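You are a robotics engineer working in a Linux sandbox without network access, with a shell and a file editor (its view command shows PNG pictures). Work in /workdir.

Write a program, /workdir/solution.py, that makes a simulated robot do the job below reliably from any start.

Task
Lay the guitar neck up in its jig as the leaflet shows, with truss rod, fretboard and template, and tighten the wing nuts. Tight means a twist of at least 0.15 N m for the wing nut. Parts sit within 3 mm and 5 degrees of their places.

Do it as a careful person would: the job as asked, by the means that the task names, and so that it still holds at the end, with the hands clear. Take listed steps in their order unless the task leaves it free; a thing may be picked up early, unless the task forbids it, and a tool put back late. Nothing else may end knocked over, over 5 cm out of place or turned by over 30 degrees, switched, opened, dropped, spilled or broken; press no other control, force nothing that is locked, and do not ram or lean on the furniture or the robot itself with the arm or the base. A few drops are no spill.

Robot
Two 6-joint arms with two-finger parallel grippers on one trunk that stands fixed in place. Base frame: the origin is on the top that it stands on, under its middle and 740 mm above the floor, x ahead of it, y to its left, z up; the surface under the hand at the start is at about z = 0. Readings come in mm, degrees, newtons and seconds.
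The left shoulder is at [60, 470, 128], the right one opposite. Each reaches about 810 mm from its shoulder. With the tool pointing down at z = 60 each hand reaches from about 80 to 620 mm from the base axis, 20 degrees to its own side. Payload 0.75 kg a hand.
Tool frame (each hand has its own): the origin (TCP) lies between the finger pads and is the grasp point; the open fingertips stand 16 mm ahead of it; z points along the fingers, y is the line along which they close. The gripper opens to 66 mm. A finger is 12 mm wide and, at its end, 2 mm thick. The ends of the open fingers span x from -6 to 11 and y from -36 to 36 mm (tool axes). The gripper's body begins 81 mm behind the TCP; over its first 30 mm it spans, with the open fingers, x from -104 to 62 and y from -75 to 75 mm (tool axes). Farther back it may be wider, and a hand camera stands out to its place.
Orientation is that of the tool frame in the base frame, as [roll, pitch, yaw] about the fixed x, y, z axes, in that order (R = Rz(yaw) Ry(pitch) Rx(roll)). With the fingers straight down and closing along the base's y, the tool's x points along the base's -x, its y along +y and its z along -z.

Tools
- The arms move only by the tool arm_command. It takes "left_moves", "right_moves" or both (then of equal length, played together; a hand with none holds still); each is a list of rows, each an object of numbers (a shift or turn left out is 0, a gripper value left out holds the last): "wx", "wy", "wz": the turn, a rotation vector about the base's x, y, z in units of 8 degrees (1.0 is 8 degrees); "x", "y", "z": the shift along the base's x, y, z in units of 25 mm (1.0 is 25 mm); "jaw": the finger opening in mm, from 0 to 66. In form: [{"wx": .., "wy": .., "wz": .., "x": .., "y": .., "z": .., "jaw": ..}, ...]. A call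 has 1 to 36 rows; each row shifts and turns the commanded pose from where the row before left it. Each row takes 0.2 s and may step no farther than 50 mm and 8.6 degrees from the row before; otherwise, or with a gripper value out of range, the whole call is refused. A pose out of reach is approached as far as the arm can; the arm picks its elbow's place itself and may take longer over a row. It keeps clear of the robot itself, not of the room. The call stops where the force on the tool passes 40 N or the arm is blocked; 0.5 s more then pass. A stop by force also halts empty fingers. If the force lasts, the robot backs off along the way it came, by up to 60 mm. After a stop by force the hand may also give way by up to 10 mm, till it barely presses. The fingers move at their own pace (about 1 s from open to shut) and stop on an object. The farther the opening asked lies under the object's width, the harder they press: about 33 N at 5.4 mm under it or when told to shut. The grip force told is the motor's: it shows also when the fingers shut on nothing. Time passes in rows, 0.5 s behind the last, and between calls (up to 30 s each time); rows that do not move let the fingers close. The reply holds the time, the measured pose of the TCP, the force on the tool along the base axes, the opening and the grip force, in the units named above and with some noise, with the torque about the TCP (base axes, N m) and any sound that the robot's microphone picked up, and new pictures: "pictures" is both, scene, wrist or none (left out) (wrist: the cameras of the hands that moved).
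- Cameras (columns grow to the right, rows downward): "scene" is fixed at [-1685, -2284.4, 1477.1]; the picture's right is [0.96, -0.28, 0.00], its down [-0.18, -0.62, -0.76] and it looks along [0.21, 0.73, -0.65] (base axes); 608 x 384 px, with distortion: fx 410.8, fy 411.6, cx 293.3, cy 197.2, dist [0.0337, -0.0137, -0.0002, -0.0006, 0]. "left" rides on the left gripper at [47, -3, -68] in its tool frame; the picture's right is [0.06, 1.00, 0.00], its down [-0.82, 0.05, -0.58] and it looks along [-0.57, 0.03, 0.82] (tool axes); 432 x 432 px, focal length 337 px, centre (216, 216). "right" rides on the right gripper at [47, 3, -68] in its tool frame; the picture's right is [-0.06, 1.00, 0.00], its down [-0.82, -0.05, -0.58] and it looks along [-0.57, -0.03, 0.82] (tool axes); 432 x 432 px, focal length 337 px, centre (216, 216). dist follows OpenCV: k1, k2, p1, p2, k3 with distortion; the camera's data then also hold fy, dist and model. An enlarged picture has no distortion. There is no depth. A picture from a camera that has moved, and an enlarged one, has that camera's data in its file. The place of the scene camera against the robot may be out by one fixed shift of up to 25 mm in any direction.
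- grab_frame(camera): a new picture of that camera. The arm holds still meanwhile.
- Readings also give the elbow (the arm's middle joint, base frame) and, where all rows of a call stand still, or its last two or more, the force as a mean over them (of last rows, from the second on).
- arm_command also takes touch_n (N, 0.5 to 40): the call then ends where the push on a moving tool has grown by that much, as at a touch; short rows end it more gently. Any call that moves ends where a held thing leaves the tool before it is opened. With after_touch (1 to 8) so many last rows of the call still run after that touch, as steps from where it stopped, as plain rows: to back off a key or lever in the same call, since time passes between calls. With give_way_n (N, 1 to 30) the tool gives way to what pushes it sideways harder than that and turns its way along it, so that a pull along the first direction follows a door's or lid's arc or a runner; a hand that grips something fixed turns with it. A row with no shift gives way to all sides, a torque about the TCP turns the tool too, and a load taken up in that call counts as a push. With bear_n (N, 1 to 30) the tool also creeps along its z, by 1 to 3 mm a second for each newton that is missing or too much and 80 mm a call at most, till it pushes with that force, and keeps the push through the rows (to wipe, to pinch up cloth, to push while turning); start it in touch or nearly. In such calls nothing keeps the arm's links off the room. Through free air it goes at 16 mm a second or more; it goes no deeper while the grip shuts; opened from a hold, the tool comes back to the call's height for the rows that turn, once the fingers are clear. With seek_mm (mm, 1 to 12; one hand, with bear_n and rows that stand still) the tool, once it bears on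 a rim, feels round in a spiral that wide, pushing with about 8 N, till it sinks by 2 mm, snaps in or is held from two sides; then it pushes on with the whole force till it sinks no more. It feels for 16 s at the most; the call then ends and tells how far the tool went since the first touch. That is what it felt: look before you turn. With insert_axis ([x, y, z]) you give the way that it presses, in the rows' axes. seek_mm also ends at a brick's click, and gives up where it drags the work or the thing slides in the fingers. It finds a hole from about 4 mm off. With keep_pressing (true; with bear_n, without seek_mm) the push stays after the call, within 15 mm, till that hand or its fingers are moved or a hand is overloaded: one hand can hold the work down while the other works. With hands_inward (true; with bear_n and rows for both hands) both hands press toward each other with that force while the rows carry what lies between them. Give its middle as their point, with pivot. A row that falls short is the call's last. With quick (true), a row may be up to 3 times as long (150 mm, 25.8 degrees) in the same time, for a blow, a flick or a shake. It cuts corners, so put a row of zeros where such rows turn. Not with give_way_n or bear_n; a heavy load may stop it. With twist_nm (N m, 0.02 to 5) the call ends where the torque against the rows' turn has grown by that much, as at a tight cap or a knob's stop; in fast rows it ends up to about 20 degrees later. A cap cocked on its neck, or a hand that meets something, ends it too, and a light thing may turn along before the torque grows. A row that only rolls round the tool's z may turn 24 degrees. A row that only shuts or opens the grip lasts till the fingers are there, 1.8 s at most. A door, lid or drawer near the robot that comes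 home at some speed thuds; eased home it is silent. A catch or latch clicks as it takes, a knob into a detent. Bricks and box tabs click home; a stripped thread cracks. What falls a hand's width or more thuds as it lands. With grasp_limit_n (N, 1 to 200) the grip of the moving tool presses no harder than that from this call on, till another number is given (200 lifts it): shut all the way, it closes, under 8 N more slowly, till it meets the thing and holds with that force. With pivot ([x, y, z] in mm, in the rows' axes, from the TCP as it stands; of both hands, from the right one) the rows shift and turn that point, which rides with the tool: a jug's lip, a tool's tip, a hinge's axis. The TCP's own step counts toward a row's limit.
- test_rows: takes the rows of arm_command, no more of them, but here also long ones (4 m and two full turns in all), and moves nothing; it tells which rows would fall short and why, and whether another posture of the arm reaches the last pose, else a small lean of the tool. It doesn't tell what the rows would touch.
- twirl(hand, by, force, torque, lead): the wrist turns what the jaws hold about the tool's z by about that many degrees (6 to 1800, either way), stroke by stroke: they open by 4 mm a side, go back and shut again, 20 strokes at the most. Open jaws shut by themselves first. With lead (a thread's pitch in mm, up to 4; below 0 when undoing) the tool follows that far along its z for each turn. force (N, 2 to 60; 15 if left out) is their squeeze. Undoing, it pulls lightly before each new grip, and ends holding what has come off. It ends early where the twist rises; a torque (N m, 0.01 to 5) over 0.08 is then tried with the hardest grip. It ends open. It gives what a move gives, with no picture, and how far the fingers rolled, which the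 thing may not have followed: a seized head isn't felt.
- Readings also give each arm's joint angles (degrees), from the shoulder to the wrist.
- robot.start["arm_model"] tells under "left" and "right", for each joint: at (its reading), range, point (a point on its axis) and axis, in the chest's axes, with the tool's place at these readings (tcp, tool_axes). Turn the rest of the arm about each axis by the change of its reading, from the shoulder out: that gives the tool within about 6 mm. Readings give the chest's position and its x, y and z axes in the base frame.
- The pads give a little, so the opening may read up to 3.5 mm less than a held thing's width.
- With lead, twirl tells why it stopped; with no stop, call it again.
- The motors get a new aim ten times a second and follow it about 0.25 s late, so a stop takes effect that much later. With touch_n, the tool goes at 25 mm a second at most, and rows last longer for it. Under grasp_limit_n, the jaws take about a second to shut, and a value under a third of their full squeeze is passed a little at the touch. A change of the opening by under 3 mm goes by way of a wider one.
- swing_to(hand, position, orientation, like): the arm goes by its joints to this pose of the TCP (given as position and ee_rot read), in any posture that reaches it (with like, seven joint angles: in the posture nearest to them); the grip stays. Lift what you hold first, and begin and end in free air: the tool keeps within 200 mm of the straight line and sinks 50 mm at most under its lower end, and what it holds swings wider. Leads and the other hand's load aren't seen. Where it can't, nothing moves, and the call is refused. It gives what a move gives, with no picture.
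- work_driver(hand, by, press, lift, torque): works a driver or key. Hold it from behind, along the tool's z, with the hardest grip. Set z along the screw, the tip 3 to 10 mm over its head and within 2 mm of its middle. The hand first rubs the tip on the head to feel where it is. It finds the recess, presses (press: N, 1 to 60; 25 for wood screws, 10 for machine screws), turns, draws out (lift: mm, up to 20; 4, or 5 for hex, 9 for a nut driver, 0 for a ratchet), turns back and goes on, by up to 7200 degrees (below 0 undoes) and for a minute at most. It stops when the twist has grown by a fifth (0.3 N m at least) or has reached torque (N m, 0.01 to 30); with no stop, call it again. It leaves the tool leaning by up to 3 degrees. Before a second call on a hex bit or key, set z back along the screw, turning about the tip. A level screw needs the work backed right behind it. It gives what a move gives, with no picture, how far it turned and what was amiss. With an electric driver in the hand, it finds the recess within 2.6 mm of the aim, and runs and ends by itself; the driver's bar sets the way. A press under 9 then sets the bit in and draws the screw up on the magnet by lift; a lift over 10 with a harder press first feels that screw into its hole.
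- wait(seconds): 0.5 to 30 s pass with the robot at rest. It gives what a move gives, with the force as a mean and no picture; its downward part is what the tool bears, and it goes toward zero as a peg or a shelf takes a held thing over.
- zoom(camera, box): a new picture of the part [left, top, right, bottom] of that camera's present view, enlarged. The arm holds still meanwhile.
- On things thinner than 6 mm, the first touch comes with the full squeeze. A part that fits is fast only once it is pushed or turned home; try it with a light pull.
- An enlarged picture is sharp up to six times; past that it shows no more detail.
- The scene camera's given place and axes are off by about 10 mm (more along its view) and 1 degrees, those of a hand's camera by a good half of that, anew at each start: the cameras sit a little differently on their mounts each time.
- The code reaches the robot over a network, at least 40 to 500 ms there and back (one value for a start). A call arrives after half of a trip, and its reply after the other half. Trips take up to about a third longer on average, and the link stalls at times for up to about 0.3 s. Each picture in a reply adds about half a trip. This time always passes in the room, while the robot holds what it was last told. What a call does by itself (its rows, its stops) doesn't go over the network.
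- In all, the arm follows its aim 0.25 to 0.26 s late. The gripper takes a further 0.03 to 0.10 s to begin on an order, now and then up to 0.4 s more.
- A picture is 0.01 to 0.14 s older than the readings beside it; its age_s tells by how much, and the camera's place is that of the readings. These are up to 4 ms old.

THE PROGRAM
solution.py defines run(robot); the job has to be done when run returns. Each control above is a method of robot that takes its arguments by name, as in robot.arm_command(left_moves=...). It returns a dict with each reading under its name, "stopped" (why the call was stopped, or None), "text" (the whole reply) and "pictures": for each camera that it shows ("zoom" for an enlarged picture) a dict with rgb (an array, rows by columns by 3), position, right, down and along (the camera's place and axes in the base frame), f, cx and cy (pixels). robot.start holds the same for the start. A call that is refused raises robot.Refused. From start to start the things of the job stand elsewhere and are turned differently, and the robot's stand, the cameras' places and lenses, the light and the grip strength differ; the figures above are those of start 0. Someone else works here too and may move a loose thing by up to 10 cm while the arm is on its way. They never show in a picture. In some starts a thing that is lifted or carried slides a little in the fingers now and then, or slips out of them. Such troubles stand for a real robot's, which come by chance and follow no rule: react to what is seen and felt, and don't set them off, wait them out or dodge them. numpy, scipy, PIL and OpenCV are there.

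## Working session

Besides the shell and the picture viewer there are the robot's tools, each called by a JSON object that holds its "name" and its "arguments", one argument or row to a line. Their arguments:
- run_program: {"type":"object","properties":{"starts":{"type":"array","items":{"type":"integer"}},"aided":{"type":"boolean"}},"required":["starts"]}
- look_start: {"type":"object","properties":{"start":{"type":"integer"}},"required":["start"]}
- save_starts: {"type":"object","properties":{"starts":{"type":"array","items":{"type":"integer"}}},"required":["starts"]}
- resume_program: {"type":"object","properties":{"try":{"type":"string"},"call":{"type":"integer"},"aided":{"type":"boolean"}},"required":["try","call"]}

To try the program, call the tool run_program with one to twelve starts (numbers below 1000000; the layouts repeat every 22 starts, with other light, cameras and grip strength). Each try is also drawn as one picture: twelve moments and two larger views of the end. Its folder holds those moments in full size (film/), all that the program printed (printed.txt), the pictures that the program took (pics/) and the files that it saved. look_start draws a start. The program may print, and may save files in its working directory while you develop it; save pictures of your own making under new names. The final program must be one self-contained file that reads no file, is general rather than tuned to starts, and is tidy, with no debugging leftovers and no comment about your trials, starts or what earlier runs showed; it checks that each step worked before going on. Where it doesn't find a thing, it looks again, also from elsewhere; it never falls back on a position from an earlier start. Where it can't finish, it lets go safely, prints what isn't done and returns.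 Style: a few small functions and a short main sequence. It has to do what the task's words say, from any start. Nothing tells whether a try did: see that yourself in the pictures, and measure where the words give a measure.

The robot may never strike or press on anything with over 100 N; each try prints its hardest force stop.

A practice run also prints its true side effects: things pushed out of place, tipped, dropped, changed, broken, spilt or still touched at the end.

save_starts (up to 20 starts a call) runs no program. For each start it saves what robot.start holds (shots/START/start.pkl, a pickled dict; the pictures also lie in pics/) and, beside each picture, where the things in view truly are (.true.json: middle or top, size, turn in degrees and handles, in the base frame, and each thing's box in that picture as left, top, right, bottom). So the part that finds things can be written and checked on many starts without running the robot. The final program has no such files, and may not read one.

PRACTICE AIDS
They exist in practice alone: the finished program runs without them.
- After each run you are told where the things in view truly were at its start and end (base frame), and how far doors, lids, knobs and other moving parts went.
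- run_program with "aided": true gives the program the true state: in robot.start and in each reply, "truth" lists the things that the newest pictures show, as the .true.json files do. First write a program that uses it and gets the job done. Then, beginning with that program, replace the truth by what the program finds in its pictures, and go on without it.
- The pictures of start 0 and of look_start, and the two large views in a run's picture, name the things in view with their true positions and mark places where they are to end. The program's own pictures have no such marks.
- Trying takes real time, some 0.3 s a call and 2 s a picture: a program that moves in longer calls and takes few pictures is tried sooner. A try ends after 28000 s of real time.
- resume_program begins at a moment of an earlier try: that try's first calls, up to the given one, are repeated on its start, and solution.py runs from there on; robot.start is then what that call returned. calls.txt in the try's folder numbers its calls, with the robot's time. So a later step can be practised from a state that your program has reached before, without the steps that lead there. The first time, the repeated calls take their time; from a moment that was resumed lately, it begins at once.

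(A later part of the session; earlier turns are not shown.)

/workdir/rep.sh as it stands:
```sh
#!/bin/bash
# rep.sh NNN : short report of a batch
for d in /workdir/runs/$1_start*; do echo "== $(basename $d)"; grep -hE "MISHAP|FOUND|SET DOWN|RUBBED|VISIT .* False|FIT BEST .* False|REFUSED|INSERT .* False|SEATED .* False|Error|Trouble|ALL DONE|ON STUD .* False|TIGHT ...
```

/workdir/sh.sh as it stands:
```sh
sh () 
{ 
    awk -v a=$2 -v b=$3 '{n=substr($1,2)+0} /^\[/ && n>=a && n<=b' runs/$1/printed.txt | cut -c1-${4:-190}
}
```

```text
truly, at the end (base frame, mm): routed neck blank middle [368.0, -38.0, 31.0], turned -90.0 degrees; drilled fretboard middle [369.0, 54.0, 43.0], turned -90.0 degrees; peghead template middle [367.0, -268.0, 37.0], turned -90.0 degrees; clamp bar middle [369.0, -29.0, 54.0], turned -90.0 degrees; clamp bar middle [367.0, 169.0, 54.0], turned -90.0 degrees; wing nut middle [322.0, -30.0, 71.0], turned -14.0 degrees; wing nut middle [414.0, -30.0, 71.0], turned -41.0 degrees; pin block middle [336.0, -458.0, 9.0], turned -113.0 degrees; upper cross brace middle [368.0, 505.0, 8.0], turned 0.0 degrees; lower cross brace middle [368.0, 555.0, 8.0], turned 0.0 degrees; template rest middle [510.0, -341.0, 6.0], turned -111.0 degrees; straight brace middle [518.0, 520.0, 8.0], turned -90.0 degrees; fretboard rest middle [503.0, 130.0, 6.0], turned -90.0 degrees
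4, -1.8] M [0.09, 0.0, 0.09] w 12.4 roll -60.3
[699 1340s] jaw 54 tool [415.   -30.19  80.53] give [-0.3  -0.6  -0.01 -0.22  0.02 -0.  ] F [-3.9, -5.0, -0.8] M [0.11, 0.02, 0.02] w 54.1
[700 1340s] look right jig:0.61 neck:0.04 board:0.90 bar 0:0.12
[700 1340s] sweep 0.41 [0 1] (0.0,0.0,0.0 yaw 24.00 tilt 0.00)
[700 1340s]    nut True jig (-4.9,45.7,61.6 yaw 48.14 tilt 0.08)
[700 1340s]     TRUE nut 3 [414.0, -30.0, 71.0] yaw -41.0 tilt 0 z [62.0, 80.0] est (415.9,-29.6,61.7 yaw -42.02 tilt 0.03)
[700 1340s] ON STUD nut 3 True z -0.0 TRUE bar 0 [369.0, -29.0, 54.0] yaw -90.0 tilt 0 z [46.0, 62.0] est (368.9,-29.2,45.9 yaw -90.17 tilt 0.20)
[701 1342s] jaw 54 tool [415.83 -30.29  80.7 ] give [-0.2  -0.5   0.1  -0.13  0.06 -0.  ] F [-3.4, -4.3, -1.3] M [0.1, -0.04, 0.0] w 54.1
[702 1344s] lift 45.0 tool [416.36 -29.72 134.89] give [-2.94  1.18  2.5   0.2   0.04  0.03] F [-8.8, -10.2, -3.8] M [0.04, -0.05, -0.06] w 54.1
[703 1346s] CHECKPOINT TIGHT nut 3 True cpu 55
[703 1346s] ALL DONE
.........................................................................................................................................................................................................................................................................................................................................................................................................................................................................................................................................................................................................................................................................................................................................................................................................................................................................................................................................................................................................................................................................................................................................................................................................................................................................................................................................................................................................................................................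...................................................................................................

start 40: the program ran to its end; ended at 1463 s after 876 calls; force stops 0; side effects: none; picture: runs/030_start40/film.png
truly, at the start (base frame, mm): routed neck blank middle [136.0, 34.0, 13.0], turned 86.0 degrees; truss rod middle [475.0, 140.0, 17.0], turned -91.0 degrees; drilled fretboard middle [538.0, 138.0, 15.0], turned -91.0 degrees; peghead template middle [546.0, -384.0, 15.0], turned -56.0 degrees; clamp bar middle [257.0, -12.0, 8.0], turned 150.0 degrees; clamp bar middle [515.0, -245.0, 8.0], turned -95.0 degrees; fretboard rest middle [513.0, 139.0, 6.0], turned -91.0 degrees; upper cross brace middle [368.0, 505.0, 8.0], turned 0.0 degrees; leaflet middle [692.0, -30.0, 133.0], turned -90.0 degrees
truly, at the end (base frame, mm): routed neck blank middle [368.0, -38.0, 31.0], turned -90.0 degrees; locating pin middle [383.0, 265.0, 43.0], turned 129.0 degrees; drilled fretboard middle [367.0, 56.0, 43.0], turned -90.0 degrees; peghead template middle [366.0, -268.0, 37.0], turned -90.0 degrees; clamp bar middle [367.0, 170.0, 54.0], turned -91.0 degrees; clamp bar middle [367.0, -29.0, 54.0], turned -90.0 degrees; wing nut middle [322.0, 170.0, 71.0], turned 61.0 degrees; wing nut middle [322.0, -30.0, 71.0], turned 43.0 degrees; wing nut middle [414.0, 170.0, 71.0], turned -158.0 degrees; pin block middle [384.0, -442.0, 9.0], turned -100.0 degrees; upper cross brace middle [368.0, 505.0, 8.0], turned 0.0 degrees; lower cross brace middle [368.0, 555.0, 8.0], turned 0.0 degrees; template rest middle [546.0, -383.0, 6.0], turned -56.0 degrees; fretboard rest middle [513.0, 139.0, 6.0], turned -91.0 degrees
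[-0.03, -0.17, -0.03] w 12.3 roll -83.3
[871 1457s] jaw 54 tool [318.66 171.94  81.62] give [-0.4   0.4   0.1   0.11  0.19  0.1 ] F [-0.8, 1.8, -1.0] M [-0.01, -0.04, -0.12] w 53.9
[872 1457s] look left jig:0.28 neck:0.03 board:0.82 bar 1:0.96
[872 1457s] sweep 0.44 [ 1 -1] (0.0,0.0,0.0 yaw 24.00 tilt 0.00)
[872 1457s]    nut True jig (-205.0,-46.1,61.5 yaw 149.99 tilt 0.02)
[872 1457s]     TRUE nut 2 [322.0, 170.0, 71.0] yaw 61.0 tilt 0 z [62.0, 80.0] est (319.5,171.4,61.6 yaw 60.31 tilt 0.08)
[872 1457s] ON STUD nut 2 True z -0.1 TRUE bar 1 [367.0, 170.0, 54.0] yaw -91.0 tilt 0 z [46.0, 62.0] est (364.5,171.4,45.7 yaw -90.31 tilt 0.06)
[873 1458s] jaw 54 tool [318.43 171.23  82.02] give [-0.3   0.4   0.2   0.11  0.19  0.1 ] F [-0.3, 0.9, -0.7] M [-0.05, -0.08, -0.08] w 53.9
[874 1460s] lift 45.0 tool [320.99 169.04 132.07] give [-2.62 -0.33 -9.22  0.92  0.9   0.13] F [-1.1, -0.1, -3.7] M [-0.06, -0.07, 0.02] w 53.9
[875 1462s] CHECKPOINT TIGHT nut 2 True cpu 67
[875 1462s] ALL DONE
.........................................................................................................................................................................................................................................................................................................................................................................................................................................................................................................................................................................................................................................................................................................................................................................................................................................................................................................................................................................................................................................................................................................................................................................................................................................................................................................................................................................................................................................................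...................................................................................................

start 41: the program ran to its end; ended at 1283 s after 803 calls; force stops 0; side effects: none; picture: runs/030_start41/film.png
truly, at the start (base frame, mm): routed neck blank middle [155.0, -63.0, 13.0], turned -88.0 degrees; truss rod middle [425.0, 133.0, 17.0], turned -92.0 degrees; drilled fretboard middle [488.0, 131.0, 15.0], turned -92.0 degrees; peghead template middle [504.0, -382.0, 15.0], turned -83.0 degrees; clamp bar middle [463.0, -148.0, 8.0], turned -81.0 degrees; clamp bar middle [466.0, -227.0, 8.0], turned -96.0 degrees; fretboard rest middle [463.0, 132.0, 6.0], turned -92.0 degrees; leaflet middle [642.0, -23.0, 133.0], turned -90.0 degrees; pin block middle [295.0, -461.0, 9.0], turned -100.0 degrees
truly, at the end (base frame, mm): routed neck blank middle [318.0, -38.0, 31.0], turned -90.0 degrees; locating pin middle [334.0, 264.0, 43.0], turned -53.0 degrees; drilled fretboard middle [317.0, 54.0, 43.0], turned -90.0 degrees; peghead template middle [316.0, -268.0, 37.0], turned -90.0 degrees; clamp bar middle [317.0, 169.0, 54.0], turned -90.0 degrees; clamp bar middle [317.0, -30.0, 54.0], turned -89.0 degrees; wing nut middle [364.0, -30.0, 71.0], turned 16.0 degrees; wing nut middle [272.0, 170.0, 71.0], turned -124.0 degrees; wing nut middle [364.0, 170.0, 71.0], turned 176.0 degrees; wing nut middle [272.0, -30.0, 71.0], turned -153.0 degrees; pin block middle [298.0, -461.0, 9.0], turned -100.0 degrees; template rest middle [505.0, -381.0, 6.0], turned -83.0 degrees; fretboard rest middle [463.0, 132.0, 6.0], turned -92.0 degrees
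] F [0.5, -0.3, 2.1] M [-0.01, 0.0, -0.1] w 12.6 roll -82.1
[798 1276s] jaw 54 tool [275.57 168.46  81.68] give [ 0.1  0.1 -0.  -0.   0.   0.4] F [-0.2, -0.4, 0.0] M [-0.03, 0.06, -0.01] w 53.9
[799 1276s] look left jig:0.52 neck:0.71 board:0.85 bar 0:0.95
[799 1276s] sweep 0.39 [1 3] (0.0,0.0,0.0 yaw 24.00 tilt 0.00)
[799 1276s]    nut True jig (-205.0,-46.0,61.8 yaw 145.03 tilt 0.01)
[799 1276s]     TRUE nut 0 [272.0, 170.0, 71.0] yaw -124.0 tilt 0 z [62.0, 80.0] est (276.1,169.0,62.0 yaw 54.68 tilt 0.07)
[799 1276s] ON STUD nut 0 True z 0.2 TRUE bar 0 [317.0, 169.0, 54.0] yaw -90.0 tilt 0 z [46.0, 62.0] est (321.2,168.0,45.8 yaw 89.68 tilt 0.05)
[800 1278s] jaw 54 tool [275.28 168.54  81.64] give [ 0.   0.1 -0.  -0.   0.   0.4] F [0.1, -0.4, 0.1] M [-0.04, 0.0, -0.03] w 53.9
[801 1280s] lift 45.0 tool [278.34 166.32 132.65] give [-1.83  0.48 -7.64  0.9   0.56  0.22] F [-0.1, 0.1, -3.3] M [-0.04, -0.01, 0.0] w 53.9
[802 1281s] CHECKPOINT TIGHT nut 0 True cpu 63
[802 1281s] ALL DONE
.........................................................................................................................................................................................................................................................................................................................................................................................................................................................................................................................................................................................................................................................................................................................................................................................................................................................................................................................................................................................................................................................................................................................................................................................................................................................................................................................................................................................................................................................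...................................................................................................

start 43: the program ran to its end; ended at 1312 s after 776 calls; force stops 0; side effects: none; picture: runs/030_start43/film.png
truly, at the start (base frame, mm): routed neck blank middle [239.0, -71.0, 13.0], turned -90.0 degrees; truss rod middle [460.0, 58.0, 17.0], turned -92.0 degrees; drilled fretboard middle [523.0, 56.0, 15.0], turned -92.0 degrees; peghead template middle [542.0, -386.0, 15.0], turned -98.0 degrees; clamp bar middle [513.0, -205.0, 8.0], turned -90.0 degrees; clamp bar middle [513.0, -265.0, 8.0], turned -90.0 degrees; wing nut middle [368.0, 294.0, 9.0], turned 1.0 degrees; pin block middle [324.0, -495.0, 9.0], turned -118.0 degrees; template rest middle [543.0, -385.0, 6.0], turned -98.0 degrees; fretboard rest middle [498.0, 57.0, 6.0], turned -92.0 degrees; leaflet middle [684.0, -66.0, 133.0], turned -90.0 degrees
truly, at the end (base frame, mm): routed neck blank middle [368.0, -88.0, 31.0], turned -90.0 degrees; drilled fretboard middle [367.0, 5.0, 43.0], turned -90.0 degrees; peghead template middle [366.0, -319.0, 37.0], turned -90.0 degrees; clamp bar middle [367.0, -80.0, 54.0], turned -90.0 degrees; wing nut middle [322.0, -80.0, 71.0], turned -70.0 degrees; upper cross brace middle [368.0, 455.0, 8.0], turned 0.0 degrees; pin block middle [328.0, -496.0, 9.0], turned -118.0 degrees; lower cross brace middle [368.0, 505.0, 8.0], turned 0.0 degrees; template rest middle [543.0, -385.0, 6.0], turned -98.0 degrees
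 M [0.05, 0.14, 0.17] w 13.5 roll -20.6
[771 1306s] jaw 54 tool [320.6  -75.07  81.  ] give [-0.5   0.7  -0.1   0.14  0.17  0.09] F [0.6, 1.3, 0.4] M [-0.07, 0.0, -0.02] w 53.9
[772 1306s] look right jig:0.17 neck:0.86 board:0.89 bar 0:0.92
[772 1306s] sweep 0.37 [-1  1] (0.0,0.0,0.0 yaw 28.00 tilt 0.00)
[772 1306s]    nut True jig (-5.0,-45.9,60.9 yaw -161.92 tilt 0.01)
[772 1306s]     TRUE nut 3 [322.0, -80.0, 71.0] yaw -70.0 tilt 0 z [62.0, 80.0] est (322.0,-76.1,60.9 yaw 109.22 tilt 0.05)
[772 1306s] ON STUD nut 3 True z -0.7 TRUE bar 0 [367.0, -80.0, 54.0] yaw -90.0 tilt 0 z [46.0, 62.0] est (366.8,-75.3,45.4 yaw 90.96 tilt 0.06)
[773 1307s] jaw 54 tool [320.43 -75.13  81.11] give [-0.4   0.6  -0.2   0.14  0.17 -0.01] F [0.2, 0.7, 0.3] M [-0.09, -0.01, -0.05] w 53.9
[774 1309s] lift 45.0 tool [321.72 -73.17 131.19] give [ -3.33   0.3  -10.69  -1.01   0.95   0.36] F [-0.7, 0.2, -3.5] M [0.03, -0.04, -0.05] w 53.9
[775 1311s] CHECKPOINT TIGHT nut 3 True cpu 59
[775 1311s] ALL DONE
.........................................................................................................................................................................................................................................................................................................................................................................................................................................................................................................................................................................................................................................................................................................................................................................................................................................................................................................................................................................................................................................................................................................................................................................................................................................................................................................................................................................................................................................................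...................................................................................................
```

```bash
cd /workdir; ./rep.sh 030; grep -n "CHECKPOINT" runs/030_start33/printed.txt; . ./sh.sh; sh 030_start33 400 492 170 | grep -v "TRUE nut\| look " | tail -100
```

```text
== 030_start29
[51 80s] INSERT neck False [ 0.52  0.05  4.83  0.24 -0.21  0.17]
[127 187s] SET DOWN pin 0 (215.7,-1.2,0.0 yaw 0.10 tilt 0.00)
[167 246s] INSERT pin 0 False [ 2.45  3.74  9.67  0.94 -0.53  0.26]
[215 337s] INSERT pin 1 False [-0.16  1.91 10.28  0.2   0.53 -0.15]
[285 431s] INSERT template False [-1.25  0.38  9.94  0.04 -0.02 -0.02]
[312 478s] REFUSED swing_to it found no way there; nothing moved
[321 496s] SET DOWN bar 1 (217.0,1.3,0.0 yaw 59.23 tilt 0.00)
[384 589s] INSERT bar 0 False [-1.47 -0.36 26.44  0.58  0.31 -0.11]
[433 666s] INSERT nut 3 False [ 2.59  1.16  5.24  0.31 -0.25  0.07]
[786 1401s] ALL DONE
== 030_start30
[110 186s] SET DOWN pin 0 (214.3,-0.5,0.0 yaw -0.07 tilt 0.00)
[259 420s] SET DOWN bar 1 (215.3,1.2,0.0 yaw -149.96 tilt 0.00)
[299 481s] MISHAP Mishap is not where it was in make_sure < take < fetch < pick_for < put_in
[308 492s] FOUND AGAIN bar 0 (543.3,-268.5,0.2 yaw -80.95 tilt 2.61) TRUE bar 0 [538.0, -273.0, 8.0] yaw -81.0 tilt 0 z [0.0, 16.0]
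[482 859s] SET DOWN nut 3 (215.5,0.3,0.0 yaw -149.86 tilt 0.00)
[723 1376s] ALL DONE
== 030_start31
[50 85s] INSERT neck False [-0.86 -0.06  5.4  -0.02  0.41 -0.06]
[99 161s] INSERT rod False [ 1.69 -0.33  9.32  0.35 -0.48 -0.17]
[112 192s] INSERT rod False [-1.07  0.75  9.46 -0.11 -0.06  1.73]
[124 205s] INSERT rod False [ 0.49  0.05  9.62 -0.07 -0.46 -0.09]
[138 237s] INSERT rod False [ 1.56 -0.58 10.1   0.56 -0.53  1.81]
[139 239s] MISHAP Mishap does not go in in lower_into < put_in < fit_rod
[152 258s] SET DOWN rod (477.1,148.6,12.0 yaw -93.42 tilt 0.00)
[163 275s] FOUND AGAIN rod (477.5,148.4,12.3 yaw -93.48 tilt 0.03) TRUE rod [475.0, 150.0, 17.0] yaw -93.0 tilt 0 z [12.0, 21.0]
[216 351s] SET DOWN pin 0 (215.1,0.5,0.0 yaw 0.18 tilt 0.00)
[364 566s] SET DOWN bar 1 (200.5,1.4,0.0 yaw 0.01 tilt 0.00)
[551 923s] MISHAP Mishap is not where it was in make_sure < take < fetch < pick_for
[562 936s] FOUND AGAIN nut 0 (434.1,452.3,0.0 yaw -66.46 tilt 0.00) TRUE nut 0 [432.0, 453.0, 9.0] yaw -66.0 tilt 0 z [0.0, 18.0]
[576 958s] MISHAP Slipped slips from the fingers in arrive < <genexpr> < send < glide < shift < travel < bring < put_down < pick_for
[577 960s] MISHAP Slipped slips from the fingers in arrive < <genexpr> < send < set_jaw < free_hand
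[589 975s] FOUND AGAIN nut 0 (196.3,2.6,0.0 yaw -155.07 tilt 0.00) TRUE nut 0 [195.0, 0.0, 9.0] yaw 27.0 tilt 0 z [0.0, 18.0]
[806 1426s] ALL DONE
== 030_start32
[75 108s] INSERT neck False [-1.04 -0.13  4.16  0.09  0.09 -0.28]
[153 208s] SET DOWN pin 0 (213.7,-20.2,0.0 yaw -0.17 tilt 0.00)
[287 378s] INSERT template False [-0.88 -0.58 10.05  0.16  0.27  0.08]
[325 435s] SET DOWN bar 0 (214.0,-19.8,0.0 yaw -150.06 tilt 0.00)
[638 979s] SET DOWN nut 0 (201.8,0.4,0.0 yaw 60.31 tilt 0.00)
[806 1286s] ALL DONE
== 030_start33
[114 178s] SET DOWN pin 0 (199.2,0.2,0.0 yaw -0.25 tilt 0.00)
[267 405s] SET DOWN bar 0 (198.6,0.4,0.0 yaw -0.15 tilt 0.00)
    raise Trouble(f'{nut} does not run down its stud')
<run_path>.Trouble: nut 2 does not run down its stud
== 030_start36
[98 146s] SEATED rod False [0.01 0.28 4.91 0.46 1.01 0.  ]
[107 164s] RUBBED
[129 194s] SET DOWN pin 0 (198.7,0.1,0.0 yaw -0.06 tilt 0.00)
[163 240s] INSERT pin 0 False [ 0.79  0.63  9.61  0.22 -0.25  0.08]
[241 348s] INSERT board False [ 2.79  0.96 15.79  0.34 -0.49  0.1 ]
[311 449s] SET DOWN bar 0 (201.3,1.5,0.0 yaw -150.41 tilt 0.00)
[339 487s] INSERT bar 0 False [ 0.95 -0.9  25.96  0.16 -0.07  0.15]
[369 527s] REFUSED swing_to it found no way there; nothing moved
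[414 593s] INSERT nut 1 False [ 1.18 -0.49  5.04 -0.07 -0.14  0.02]
[488 729s] INSERT nut 3 False [ 0.29 -0.53  4.5   0.35 -0.22 -0.04]
[567 892s] INSERT nut 2 False [ 0.78 -0.35  5.33 -0.05 -0.02  0.03]
[645 1039s] MISHAP Mishap is hard to get at in take < fetch < pick_for
[656 1051s] FOUND AGAIN nut 0 (256.9,551.9,-0.0 yaw -95.36 tilt 0.00) TRUE nut 0 [259.0, 549.0, 9.0] yaw -95.0 tilt 0 z [0.0, 18.0]
[807 1337s] ALL DONE
== 030_start37
[54 85s] INSERT neck False [-3.27 -0.34  5.71  0.35  0.6  -0.07]
[126 205s] SET DOWN pin 0 (212.8,-1.0,0.0 yaw 0.42 tilt 0.00)
[227 351s] INSERT board False [ 0.88  1.46 14.91  0.29 -0.23  0.42]
[272 422s] INSERT template False [-1.18 -0.14 10.03  0.24  0.1  -0.16]
[309 492s] SET DOWN bar 1 (215.5,0.9,0.0 yaw -0.27 tilt 0.00)
[351 553s] MISHAP Mishap is not where it was in make_sure < take < fetch < pick_for < put_in
[360 563s] FOUND AGAIN bar 0 (516.0,-220.3,-1.4 yaw 96.38 tilt 0.10) TRUE bar 0 [514.0, -221.0, 8.0] yaw -84.0 tilt 0 z [0.0, 16.0]
[765 1379s] ALL DONE
== 030_start38
[109 156s] SET DOWN pin 0 (213.7,-0.8,0.0 yaw 0.20 tilt 0.00)
[229 318s] INSERT template False [-0.47 -0.33  9.79 -0.08  0.05  0.03]
[261 372s] SET DOWN bar 0 (215.8,0.9,0.0 yaw -150.45 tilt 0.00)
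[300 424s] MISHAP Mishap is not where it was in make_sure < take < fetch < pick_for < put_in
[309 434s] FOUND AGAIN bar 1 (624.7,-334.2,0.5 yaw -5.50 tilt 1.34) TRUE bar 1 [618.0, -335.0, 8.0] yaw 174.0 tilt 0 z [0.0, 16.0]
[322 456s] REFUSED swing_to it found no way there; nothing moved
[542 898s] SET DOWN nut 2 (212.7,1.7,0.0 yaw -89.79 tilt 0.00)
[685 1176s] ALL DONE
== 030_start39
[110 192s] SET DOWN pin 0 (213.9,-0.2,0.0 yaw 0.34 tilt 0.00)
[209 344s] INSERT board False [ 1.08  0.4   5.23  0.4  -0.16  0.21]
[226 384s] INSERT board False [ 2.96  1.32  5.3  -0.08  0.1  -0.14]
[283 470s] MISHAP Mishap is not where it was in make_sure < take < fetch < pick_for < put_in
[293 484s] FOUND AGAIN bar 1 (194.9,-151.9,-0.7 yaw -174.79 tilt 1.59) TRUE bar 1 [192.0, -154.0, 8.0] yaw -175.0 tilt 0 z [0.0, 16.0]
[496 896s] SET DOWN nut 3 (216.0,-1.3,0.0 yaw -150.01 tilt 0.00)
[703 1346s] ALL DONE
== 030_start40
[54 88s] INSERT neck False [-1.04  0.06  4.27  0.13  0.22 -0.25]
[103 164s] INSERT rod False [ 0.33 -0.61  9.27 -0.08 -0.25  0.12]
[116 194s] INSERT rod False [ 2.19  0.97 10.56 -0.87 -0.17  0.16]
[131 210s] INSERT rod False [ 0.04 -0.3  10.43  0.03 -0.26 -0.23]
[146 243s] INSERT rod False [ 1.93 -1.46 10.91  0.51 -0.26  1.52]
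[147 245s] MISHAP Mishap does not go in in lower_into < put_in < fit_rod
[160 263s] SET DOWN rod (472.5,141.8,12.0 yaw -90.43 tilt 0.00)
[171 279s] FOUND AGAIN rod (472.8,142.1,13.5 yaw -90.19 tilt 0.07) TRUE rod [475.0, 140.0, 17.0] yaw -91.0 tilt 0 z [12.0, 21.0]
[226 355s] SET DOWN pin 0 (169.8,59.3,0.0 yaw -29.82 tilt 0.00)
[304 460s] INSERT pin 1 False [-1.9  -0.43  9.22  0.14  0.2  -0.16]
[382 559s] INSERT template False [-1.33  0.4   9.38  0.48  0.42 -0.05]
[609 959s] SET DOWN nut 3 (200.3,0.7,0.0 yaw 0.07 tilt 0.00)
[875 1462s] ALL DONE
== 030_start41
[50 73s] INSERT neck False [-0.98  0.09  4.75  0.06 -0.13 -0.09]
[128 175s] SET DOWN pin 0 (169.3,-1.3,0.0 yaw -0.11 tilt 0.00)
[228 303s] INSERT board False [ 1.07  0.5   8.78  0.11 -0.33 -0.23]
[282 374s] MISHAP Mishap is not where it was in make_sure < take < fetch < pick_for < put_in
[291 383s] FOUND AGAIN bar 0 (466.6,-68.9,1.9 yaw 93.57 tilt 1.45) TRUE bar 0 [464.0, -67.0, 8.0] yaw -86.0 tilt 0 z [0.0, 16.0]
[312 417s] SET DOWN bar 0 (170.9,2.0,0.0 yaw 59.68 tilt 0.00)
[530 782s] SET DOWN nut 1 (169.9,0.2,0.0 yaw -119.83 tilt 0.00)
[560 822s] INSERT nut 1 False [-1.21 -1.61  5.35  0.17  0.03  0.1 ]
[802 1281s] ALL DONE
== 030_start43
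[109 157s] SET DOWN pin 0 (198.9,-0.8,0.0 yaw 0.07 tilt 0.00)
[174 246s] INSERT pin 1 False [-1.35  0.17  9.72  0.17  0.44 -0.21]
[249 351s] INSERT template False [-0.37  0.11  9.85  0.13  0.1  -0.01]
[284 413s] SET DOWN bar 1 (200.0,-0.2,0.0 yaw -150.04 tilt 0.00)
[295 429s] MISHAP Slipped slips from the fingers in arrive < <genexpr> < send < glide < shift < lift < take < fetch < pick_for < put_in
[296 430s] MISHAP Slipped slips from the fingers in arrive < <genexpr> < send < set_jaw < free_hand
[308 447s] FOUND AGAIN bar 1 (187.0,-11.4,-1.3 yaw 39.87 tilt 0.26) TRUE bar 1 [188.0, -12.0, 8.0] yaw 39.0 tilt 0 z [0.0, 16.0]
[503 802s] REFUSED swing_to it found no way there; nothing moved
[512 819s] SET DOWN nut 1 (198.2,0.3,0.0 yaw -119.75 tilt 0.00)
[538 854s] INSERT nut 1 False [-0.64  0.73  5.32  0.14  0.36 -0.02]
[613 1003s] SET DOWN nut 3 (199.5,0.9,0.0 yaw 30.22 tilt 0.00)
[639 1039s] INSERT nut 3 False [-1.15  0.39  5.3   0.32  0.33 -0.05]
[775 1311s] ALL DONE
17:[22 31s] CHECKPOINT survey cpu 10
53:[57 91s] CHECKPOINT neck cpu 13
89:[91 139s] CHECKPOINT rod cpu 16
155:[155 238s] CHECKPOINT pin 0 cpu 21
188:[184 279s] CHECKPOINT pin 1 cpu 24
226:[219 329s] CHECKPOINT board cpu 27
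257:[247 368s] CHECKPOINT template cpu 28
315:[299 450s] CHECKPOINT bar 0 cpu 36
354:[334 501s] CHECKPOINT bar 1 cpu 39
445:[406 661s] CHECKPOINT started nut 1 cpu 41
[400 652s] TURN nut 1 0.2 False z 0.7 tool [413.54 171.22  79.99] give [-0.92  0.31 -2.91  0.25  0.18  1.17] F [0.2, -0.1, 2.5] M [0.0, -0.01, 0.14] w 13.4 roll 154.2
[401 653s] jaw 54 tool [412.74 171.32  80.1 ] give [-1.72  0.41 -2.82  0.3   0.37  0.46] F [-2.2, 2.7, 0.6] M [-0.02, -0.06, 0.04] w 53.5
[401 653s] BLINDED tool [412.74 171.32  80.1 ] give [-1.72  0.41 -2.82  0.3   0.37  0.46] F [-2.2, 2.7, 0.6] M [-0.02, -0.06, 0.04] w 53.5 roll 154.9
[403 656s] sweep 0.51 [-1 -4] (0.0,0.0,0.0 yaw 4.00 tilt 0.00)
[403 656s]    nut True jig (-205.1,45.9,60.4 yaw -97.21 tilt 0.02)
[403 656s] ON STUD nut 1 True z -1.2 TRUE bar 0 [368.0, 169.0, 56.0] yaw 90.0 tilt 4 z [44.0, 67.0] est (367.6,170.3,45.7 yaw 90.18 tilt 0.07)
[404 658s] jaw 54 tool [411.97 172.87 101.04] give [ -3.44   1.24 -12.68   1.15   1.66  -0.49] F [2.1, -0.5, -2.0] M [0.07, -0.02, -0.09] w 53.5
[405 660s] lift 45.0 tool [411.88 172.37 145.43] give [ -4.18  -0.42 -16.18   1.1    1.56   0.02] F [0.6, -0.3, -3.9] M [-0.1, 0.0, 0.0] w 53.5
[406 661s] CHECKPOINT started nut 1 cpu 41
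[406 661s] plan nut 2 (156.5,271.5,0.0 yaw 48.75 tilt 0.00) ('left', 14.2, '(-1.0,0.0,16.5 yaw 180.00 tilt 0.00)', '(322.4,170.8,68.2 yaw -89.97 tilt 0.03)')
[406 661s] plan nut 3 (357.5,453.0,0.0 yaw 167.14 tilt 0.00) ('left', 14.2, '(-1.0,0.0,16.5 yaw 180.00 tilt 0.00)', '(322.4,170.8,68.2 yaw -89.97 tilt 0.03)')
[406 661s] plan nut 0 (177.5,393.0,0.0 yaw 111.43 tilt 0.00) None
[406 661s] plan nut 2 (156.5,271.5,0.0 yaw 48.75 tilt 0.00) ('left', 14.2, '(-1.0,0.0,16.5 yaw 180.00 tilt 0.00)', '(322.4,170.8,68.2 yaw -89.97 tilt 0.03)')
[408 663s] sweep 0.59 [-4  2] (0.0,0.0,0.0 yaw -8.00 tilt 0.00)
[408 663s]    nut True None (155.2,271.7,0.0 yaw 40.75 tilt 0.00)
[409 665s] jaw 28 tool [153.86 270.49 148.47] give [-1.42 -0.22 -1.29  0.12  0.03  0.14] F [0.5, -4.9, 1.9] M [0.06, -0.03, 0.07] w 27.7
[411 667s] sweep 0.56 [-1  0] (0.0,0.0,0.0 yaw 0.00 tilt 0.00)
[411 667s]    nut True None (155.0,271.9,0.0 yaw 40.75 tilt 0.00)
[414 673s] settle left [ 0.46 -0.4  -0.12  0.15  0.1  -0.03] lag [-0.2  -0.03  0.03 -0.24  0.05 -0.25]
[415 675s] lower 26.1 tool [153.83 271.1   16.71] give [ 0.03 -0.18  3.47 -0.21 -0.05  0.13] F [-0.8, 5.3, 21.6] M [0.46, 0.3, -0.04] w 28.2
[415 675s] found at left [0.   0.   0.11 0.   0.   0.  ]
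[416 676s] lower -3.5 tool [153.68 271.43  16.62] give [-0.07  0.02 -0.   -0.07 -0.06  0.13] F [-0.5, 2.8, 8.4] M [0.09, 0.04, -0.01] w 27.9
[417 676s] sweep 0.51 [-1 -2] (0.0,0.0,0.0 yaw 0.00 tilt 0.00)
[417 676s]    nut True None (155.2,272.5,-0.0 yaw 40.75 tilt 0.00)
[417 676s] close in True [0.89 0.25 0.28 0.18 0.11 0.1 ]
[418 678s] jaw 0 tool [153.31 271.67  16.54] give [-0.47  0.32 -0.1   0.09  0.06  0.13] F [-0.1, 3.0, 8.7] M [0.0, 0.0, -0.02] w 13.4
[419 680s] lift 45.0 tool [154.35 270.05  63.7 ] give [-3.84  5.05 -7.88  1.34  0.67 -0.  ] F [0.2, 0.0, -2.7] M [-0.09, -0.01, -0.06] w 13.3
[419 680s] TAKEN nut 2
[423 686s] sweep 0.57 [0 0] (0.0,0.0,0.0 yaw 3.00 tilt 0.00)
[423 686s]    nut True left (-1.9,0.0,-16.8 yaw -177.02 tilt 0.11)
[424 689s] settle left [ 0.39 -0.43  2.04 -0.26 -0.25 -0.18] lag [-0.21  0.24  0.06 -0.22  0.09 -0.05]
[425 689s] sweep 0.58 [0 1] (0.0,0.0,0.0 yaw 0.00 tilt 0.00)
[425 689s]    nut True left (-1.8,0.0,-16.7 yaw -177.02 tilt 0.13)
[426 689s] sweep 0.46 [0 1] (0.0,0.0,0.0 yaw 0.00 tilt 0.00)
[426 689s]    nut True left (-1.7,0.0,-16.6 yaw -177.02 tilt 0.14)
[431 698s] settle left [ 0.39  0.27 -0.12  0.12 -0.14  0.08] lag [-0.16  0.22  0.2  -0.17  0.03 -0.28]
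[432 700s] lower 8.1 tool [322.21 171.79  85.51] give [-0.04 -0.59 -0.72 -0.05  0.16 -0.04] F [1.2, 0.0, 2.4] M [0.07, -0.02, -0.07] w 13.3
[432 700s] INSERT nut 2 True [ 0.67 -0.39  0.66 -0.25 -0.1  -0.11]
[433 703s] TURN nut 2 0.2 False z 5.6 tool [320.14 171.92  83.73] give [-1.73 -1.56  0.88  0.11  0.24  0.92] F [-0.2, 0.4, 8.4] M [-0.03, -0.07, 0.06] w 13.3 roll 154.1
[435 709s] settle left [-0.12 -0.11  0.19 -0.04  0.26  0.12] lag [-0.07  0.15  0.34 -0.42 -0.19 -0.21]
[436 713s] TURN nut 2 0.2 False z 5.1 tool [322.23 171.12  84.22] give [-0.22  0.2   1.   -0.1   0.35  1.23] F [1.4, 0.8, 7.5] M [0.17, 0.04, 0.04] w 13.5 roll 154.3
[438 718s] settle left [-0.    0.58 -0.1   0.09 -0.28  0.02] lag [-0.15  0.29  0.12 -0.12  0.02 -0.43]
[439 721s] TURN nut 2 0.2 False z 4.6 tool [321.63 171.33  83.82] give [-0.73  1.1   0.79  0.27  0.14  1.46] F [-1.7, 2.5, 6.7] M [-0.06, -0.06, 0.18] w 13.2 roll 153.9
[441 726s] settle left [ 0.78 -0.    0.79 -0.03  0.22 -0.22] lag [ 0.03  0.19  0.43 -0.33 -0.32  0.05]
[442 730s] TURN nut 2 0.2 False z 4.1 tool [323.02 170.82  83.21] give [ 1.48  0.01 -1.39 -0.1   0.31  1.35] F [-0.2, 0.6, 0.7] M [-0.18, -0.24, 0.19] w 12.3 roll 154.0
[444 735s] settle left [-0.61 -0.02 -0.71 -0.1  -0.21  0.15] lag [-0.09  0.33  0.08 -0.23  0.11 -0.25]
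[445 740s] TURN nut 2 0.2 False z 3.6 tool [318.34 172.45  83.94] give [-4.63  1.61 -1.73  0.43  1.04  0.84] F [-2.1, 2.0, 7.8] M [0.17, 0.1, 0.23] w 12.8 roll 154.5
[447 745s] settle left [ 0.09 -0.5   0.19  0.06  0.17  0.16] lag [-0.08  0.17  0.34 -0.32 -0.16 -0.36]
[448 750s] NOTE arm_command stopped in row 9 (left hand): the torque grew by the amount asked; the commanded pose is now the measured one stopped in row 9 (left hand): th
[448 750s] TURN nut 2 0.2 True z 3.1 tool [326.89 169.69  81.56] give [0. 0. 0. 0. 0. 0.] F [-0.9, 0.7, -0.9] M [-0.02, -0.11, -0.18] w 11.7 roll 150.9
[449 751s] jaw 54 tool [326.38 169.19  81.55] give [-0.5  -0.5   0.   -0.16  0.16  0.4 ] F [0.3, -0.6, 0.8] M [0.12, 0.03, -0.08] w 54.2
[450 751s] sweep 0.43 [-2 -1] (0.0,0.0,0.0 yaw 16.00 tilt 0.00)
[450 751s]    nut True jig (-205.2,-46.0,64.3 yaw -90.37 tilt 0.06)
[450 751s] ON STUD nut 2 True z 2.7 TRUE bar 0 [368.0, 170.0, 55.0] yaw 89.0 tilt 3 z [44.0, 66.0] est (367.7,170.6,45.8 yaw 89.94 tilt 0.08)
[451 753s] jaw 54 tool [327.31 169.02  81.73] give [-0.5  -0.5   0.   -0.16  0.16  0.4 ] F [1.4, -0.5, 0.4] M [0.08, 0.03, -0.08] w 54.2
[452 755s] lift 20.0 tool [330.6  166.95 107.58] give [-2.33  0.52 -8.44  0.82  1.02  0.16] F [0.4, 0.1, -3.8] M [-0.1, -0.07, -0.06] w 54.2
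[455 760s] settle left [-1.22  0.06 -1.29  0.2  -0.31 -0.29] lag [-0.39  0.25 -0.04  0.08  0.2  -0.55]
[456 763s] NOTE arm_command stopped in row 4 (left hand): the torque grew by the amount asked; the commanded pose is now the measured one stopped in row 4 (left hand): th
[456 763s] TURN nut 2 0.2 True z 2.5 tool [321.65 171.84  82.92] give [0. 0. 0. 0. 0. 0.] F [-0.2, 0.8, -1.2] M [-0.06, -0.05, -0.16] w 12.2 roll 8.0
[457 764s] jaw 54 tool [321.04 171.34  82.91] give [-0.6  -0.5   0.   -0.2   0.11  0.4 ] F [0.9, -1.9, 1.0] M [0.09, 0.0, -0.04] w 54.3
[458 764s] sweep 0.44 [1 0] (0.0,0.0,0.0 yaw 20.00 tilt 0.00)
[458 764s]    nut True jig (-205.2,-45.9,64.1 yaw -123.41 tilt 0.07)
[458 764s] ON STUD nut 2 True z 2.5 TRUE bar 0 [368.0, 170.0, 55.0] yaw 89.0 tilt 3 z [44.0, 66.0] est (367.6,170.6,45.7 yaw 89.93 tilt 0.08)
[459 766s] jaw 54 tool [321.04 171.53  82.84] give [-0.5  -0.5   0.   -0.2   0.11  0.4 ] F [-0.2, -0.3, -0.9] M [0.1, 0.04, -0.08] w 54.3
[460 768s] lift 20.0 tool [324.36 168.48 108.39] give [-2.39 -0.37 -8.57  0.85  0.83  0.17] F [1.1, 0.1, -3.4] M [-0.05, -0.05, -0.1] w 54.3
[463 772s] settle left [-0.13 -0.06  0.55 -0.05  0.12  0.08] lag [-0.35  0.28  0.03 -0.05  0.06 -0.53]
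[464 776s] TURN nut 2 0.2 False z 2.0 tool [322.22 170.94  80.9 ] give [-0.33 -0.1  -1.9   0.08  0.    1.28] F [-0.1, 2.1, 0.8] M [0.04, 0.0, 0.09] w 13.3 roll 154.1
[466 781s] settle left [ 1.23  0.61  0.42 -0.21 -0.03 -0.1 ] lag [-0.1   0.36  0.01 -0.18  0.19 -0.13]
[467 785s] TURN nut 2 0.2 False z 1.5 tool [322.52 171.24  80.49] give [ 1.38  0.8  -2.4  -0.16 -0.11  1.18] F [2.7, -0.1, 0.5] M [0.09, 0.02, 0.09] w 12.5 roll 154.2
[469 790s] settle left [-0.36 -0.39 -0.78  0.05  0.06  0.16] lag [-0.17  0.25  0.01 -0.19  0.23 -0.36]
[470 792s] NOTE arm_command stopped in row 3 (left hand): the torque grew by the amount asked; the commanded pose is now the measured one stopped in row 3 (left hand): th
[470 792s] TURN nut 2 0.2 True z 1.5 tool [323.01 170.65  82.39] give [0. 0. 0. 0. 0. 0.] F [-0.4, -0.1, -1.5] M [-0.08, -0.01, -0.15] w 12.7 roll -17.4
[471 794s] jaw 54 tool [322.71 171.05  82.49] give [-0.3   0.4   0.1   0.14  0.04  0.3 ] F [-1.7, 0.9, 0.2] M [-0.11, 0.0, -0.01] w 54.1
[472 794s] sweep 0.41 [-1  1] (0.0,0.0,0.0 yaw 24.00 tilt 0.00)
[472 794s]    nut True jig (-205.1,-45.9,63.5 yaw -93.90 tilt 0.05)
[472 794s] ON STUD nut 2 True z 1.9 TRUE bar 0 [369.0, 171.0, 55.0] yaw 90.0 tilt 2 z [45.0, 65.0] est (367.7,170.6,45.8 yaw 89.93 tilt 0.08)
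[473 795s] jaw 54 tool [322.72 170.7   82.27] give [-0.3   0.3   0.1   0.14  0.04  0.3 ] F [-1.4, 2.3, 0.3] M [-0.07, 0.0, 0.01] w 54.1
[474 797s] lift 20.0 tool [325.25 169.2  108.26] give [-3.18  1.14 -8.24  0.92  1.03  0.07] F [0.3, 0.1, -2.9] M [-0.04, -0.02, -0.11] w 54.1
[477 801s] settle left [-0.56  0.22  1.24  0.13 -0.13 -0.13] lag [-0.3   0.43  0.    0.02  0.04 -0.44]
[478 803s] NOTE arm_command stopped in row 4 (left hand): the torque grew by the amount asked; the commanded pose is now the measured one stopped in row 4 (left hand): th
[478 803s] TURN nut 2 0.2 True z 1.8 tool [321.23 171.89  81.05] give [0. 0. 0. 0. 0. 0.] F [-0.8, 1.1, 0.0] M [-0.08, -0.01, -0.21] w 12.5 roll -8.0
[479 805s] jaw 54 tool [320.62 171.29  81.23] give [-0.6  -0.6   0.2  -0.23  0.19  0.3 ] F [-1.7, 0.6, -1.0] M [0.03, -0.03, -0.05] w 54.0
[479 805s] BLINDED tool [320.62 171.29  81.23] give [-0.6  -0.6   0.2  -0.23  0.19  0.3 ] F [-1.7, 0.6, -1.0] M [0.03, -0.03, -0.05] w 54.0 roll -8.1
[480 808s] BLINDED tool [320.75 170.34 110.66] give [-1.73 -0.65 -2.69  0.3   1.29  0.45] F [-1.5, 0.4, -1.4] M [0.07, -0.03, 0.08] w 54.0 roll 52.3
[482 811s] sweep 0.52 [1 0] (0.0,0.0,0.0 yaw 20.00 tilt 0.00)
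[482 811s]    nut True jig (-205.0,-45.9,63.5 yaw -107.44 tilt 0.04)
[482 811s] ON STUD nut 2 True z 1.9 TRUE bar 0 [369.0, 171.0, 55.0] yaw 90.0 tilt 2 z [45.0, 65.0] est (367.7,170.5,45.8 yaw 89.93 tilt 0.08)
[483 812s] jaw 54 tool [322.35 170.6  112.89] give [-1.01 -0.2   0.34  0.7   1.6   0.75] F [-3.4, 4.7, -1.7] M [-0.07, -0.02, 0.13] w 54.0
[484 814s] lift 20.0 tool [325.92 168.71 138.95] give [-1.16 -0.27 -8.32  1.46  2.12  0.43] F [-0.2, -0.4, -3.9] M [0.0, -0.09, 0.0] w 54.0
[487 819s] settle left [ 0.42 -0.22 -1.13 -0.1   0.2   0.05] lag [-0.17  0.24  0.05 -0.22  0.14 -0.26]
[488 821s] NOTE arm_command stopped in row 4 (left hand): the torque grew by the amount asked; the commanded pose is now the measured one stopped in row 4 (left hand): th
[488 821s] TURN nut 2 0.2 True z 1.9 tool [321.12 172.07  82.87] give [0. 0. 0. 0. 0. 0.] F [-0.4, 0.5, -3.8] M [-0.09, -0.06, -0.2] w 12.3 roll 4.0
[489 823s] jaw 54 tool [320.81 171.68  82.86] give [-0.3  -0.4   0.   -0.12  0.16  0.3 ] F [1.1, -1.2, 0.2] M [0.05, 0.02, -0.07] w 54.0
[490 823s] sweep 0.46 [ 0 -1] (0.0,0.0,0.0 yaw 20.00 tilt 0.00)
[490 823s]    nut True jig (-205.0,-45.9,63.1 yaw -119.78 tilt 0.04)
[490 823s] ON STUD nut 2 True z 1.5 TRUE bar 0 [369.0, 171.0, 55.0] yaw 90.0 tilt 2 z [45.0, 65.0] est (367.7,170.5,45.8 yaw 89.93 tilt 0.08)
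[491 825s] jaw 54 tool [320.77 171.86  82.8 ] give [-0.3  -0.4   0.   -0.12  0.16  0.3 ] F [1.0, -0.1, -0.3] M [0.08, 0.0, -0.08] w 54.0
[492 827s] lift 45.0 tool [323.91 168.88 133.54] give [-1.9  -0.99 -8.55  1.    0.98  0.23] F [-1.0, -0.1, -3.5] M [-0.05, -0.04, -0.09] w 54.0
```

```bash
cd /workdir; . ./sh.sh; sh 030_start33 355 403 200 | grep -v " look \|settle\|jaw" | tail -50; grep -n "NUT\|STUD\|BAR_" src/b_shapes.py | head -20
```

```text
[356 532s] lower 8.9 tool [414.04 170.88  85.85] give [ 0.06 -0.25 -0.51  0.01  0.1   0.  ] F [2.1, -0.4, 1.5] M [0.08, 0.04, -0.08] w 13.1
[356 532s] INSERT nut 1 True [ 0.02 -0.24  0.97 -0.11 -0.09 -0.01]
[357 536s] TURN nut 1 0.2 False z 5.6 tool [413.73 171.42  83.66] give [-0.01 -0.22  0.49  0.08  0.18  0.87] F [0.4, 0.2, 7.1] M [0.16, 0.06, 0.08] w 13.0 roll 154.5
[360 544s] TURN nut 1 0.2 False z 5.1 tool [413.53 171.53  85.17] give [-0.73  0.72  1.69  0.25  0.22  0.99] F [-2.4, 3.0, 7.9] M [0.01, -0.02, 0.1] w 12.5 roll 154.3
[363 553s] TURN nut 1 0.2 False z 4.6 tool [413.63 171.33  83.86] give [-0.63 -0.29  0.59  0.15  0.2   0.87] F [0.0, -0.3, 6.5] M [0.12, 0.05, 0.09] w 32.3 roll 154.4
[365 554s] sweep 0.38 [0 1] (0.0,0.0,0.0 yaw -80.00 tilt 0.00)
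[365 554s]    nut True jig (-205.0,46.0,66.6 yaw 178.52 tilt 0.00)
[365 554s]     TRUE nut 1 [414.0, 170.0, 75.0] yaw -88.0 tilt 0 z [66.0, 84.0] est (414.3,170.9,66.7 yaw 88.55 tilt 0.03)
[365 554s] ON STUD nut 1 True z 5.0 TRUE bar 0 [367.0, 169.0, 54.0] yaw 90.0 tilt 0 z [46.0, 62.0] est (367.5,170.4,45.7 yaw 90.18 tilt 0.07)
[368 564s] TURN nut 1 0.2 False z 4.2 tool [414.91 171.2   83.06] give [0.33 0.93 0.59 0.02 0.14 1.04] F [-0.7, 2.2, 2.8] M [0.14, 0.0, 0.08] w 12.6 roll 154.3
[371 572s] TURN nut 1 0.2 False z 3.7 tool [410.73 171.72  82.39] give [-3.13  0.82 -1.54  0.49  0.74  1.41] F [-3.5, 3.3, 4.2] M [-0.1, -0.06, 0.1] w 12.5 roll 153.9
[374 580s] TURN nut 1 0.2 False z 3.2 tool [413.02 171.41  84.17] give [-2.04 -0.37 -1.52  0.36  0.27  1.19] F [-1.2, 2.2, 5.2] M [-0.09, -0.06, 0.12] w 12.5 roll 154.0
[377 589s] TURN nut 1 0.2 False z 2.7 tool [413.92 171.2   82.27] give [-0.13  1.32 -1.71  0.12  0.12  1.45] F [-1.8, 1.6, 1.7] M [0.1, -0.02, 0.07] w 12.3 roll 154.0
[380 598s] TURN nut 1 0.2 False z 2.2 tool [414.41 171.29  80.65] give [ 0.77  0.21 -1.1   0.07 -0.08  1.37] F [1.4, -1.5, 1.3] M [-0.04, 0.07, 0.1] w 12.3 roll 154.1
[383 606s] TURN nut 1 0.2 False z 1.7 tool [414.02 171.3   82.86] give [ 0.07  0.31 -2.    0.1   0.01  0.67] F [-2.5, 2.6, 2.4] M [-0.06, -0.16, 0.11] w 12.5 roll 154.6
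[386 615s] TURN nut 1 0.2 False z 1.2 tool [412.92 171.5   81.07] give [-2.23  0.42 -2.12  0.2   0.39  0.95] F [-1.7, 3.1, 3.1] M [0.01, 0.07, 0.12] w 12.7 roll 154.4
[389 624s] TURN nut 1 0.2 False z 0.7 tool [414.42 171.2   81.36] give [ 1.07  0.21 -2.2   0.24 -0.23  1.07] F [-1.2, 1.1, 1.2] M [0.05, -0.09, 0.09] w 12.5 roll 154.5
[391 626s] sweep 0.39 [0 4] (0.0,0.0,0.0 yaw -24.00 tilt 0.00)
[391 626s]    nut True jig (-205.0,46.0,63.7 yaw 54.66 tilt 0.01)
[391 626s]     TRUE nut 1 [414.0, 170.0, 72.0] yaw -34.0 tilt 0 z [63.0, 81.0] est (414.3,170.9,63.9 yaw -35.31 tilt 0.03)
[391 626s] ON STUD nut 1 True z 2.1 TRUE bar 0 [367.0, 169.0, 54.0] yaw 90.0 tilt 0 z [46.0, 62.0] est (367.6,170.3,45.7 yaw 90.18 tilt 0.08)
[394 634s] TURN nut 1 0.2 False z 1.7 tool [413.95 171.01  81.39] give [ 0.07  0.8  -1.81  0.3   0.22  1.37] F [-4.2, 2.4, 1.5] M [-0.16, -0.11, 0.07] w 13.2 roll 154.2
[397 643s] TURN nut 1 0.2 False z 1.2 tool [413.45 171.02  81.  ] give [-1.53  0.11 -2.21  0.3   0.37  1.09] F [-0.8, 1.8, 4.5] M [-0.02, -0.05, 0.09] w 13.4 roll 154.2
[400 652s] TURN nut 1 0.2 False z 0.7 tool [413.54 171.22  79.99] give [-0.92  0.31 -2.91  0.25  0.18  1.17] F [0.2, -0.1, 2.5] M [0.0, -0.01, 0.14] w 13.4 roll 154.2
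[401 653s] BLINDED tool [412.74 171.32  80.1 ] give [-1.72  0.41 -2.82  0.3   0.37  0.46] F [-2.2, 2.7, 0.6] M [-0.02, -0.06, 0.04] w 53.5 roll 154.9
[403 656s] sweep 0.51 [-1 -4] (0.0,0.0,0.0 yaw 4.00 tilt 0.00)
[403 656s]    nut True jig (-205.1,45.9,60.4 yaw -97.21 tilt 0.02)
[403 656s]     TRUE nut 1 [414.0, 170.0, 70.0] yaw 174.0 tilt 0 z [61.0, 79.0] est (414.3,171.0,60.6 yaw 172.82 tilt 0.03)
[403 656s] ON STUD nut 1 True z -1.2 TRUE bar 0 [368.0, 169.0, 56.0] yaw 90.0 tilt 4 z [44.0, 67.0] est (367.6,170.3,45.7 yaw 90.18 tilt 0.07)
80:JIG_TOP, NECK_THICK, HEAD_THICK, BOARD_THICK, BAR_THICK, BLOCK_THICK, REST_TOP = 17.8, 21.8, 15.8, 6, 16, 18, 12
81:STUD_TOP, PIN_LENGTH = 74.5, 26
82:STUDS = [(-205, 46), (-205, -46), (-5, 46), (-5, -46)]
103:    for x, y in STUDS:
104:        s.cylinder((x, y, JIG_TOP + 6), (x, y, STUD_TOP - 2), 3, 'steel')
105:        s.outline(circle(x, y, 2.8, 10), STUD_TOP - .6, 'steel', depth=-9)
172:    s.lump(rectangle(0, 0, 24, 116), 0, BAR_THICK, 'orange')
174:        s.outline(circle(0, y, 3.83), BAR_THICK, 'orange', HOLE)
```

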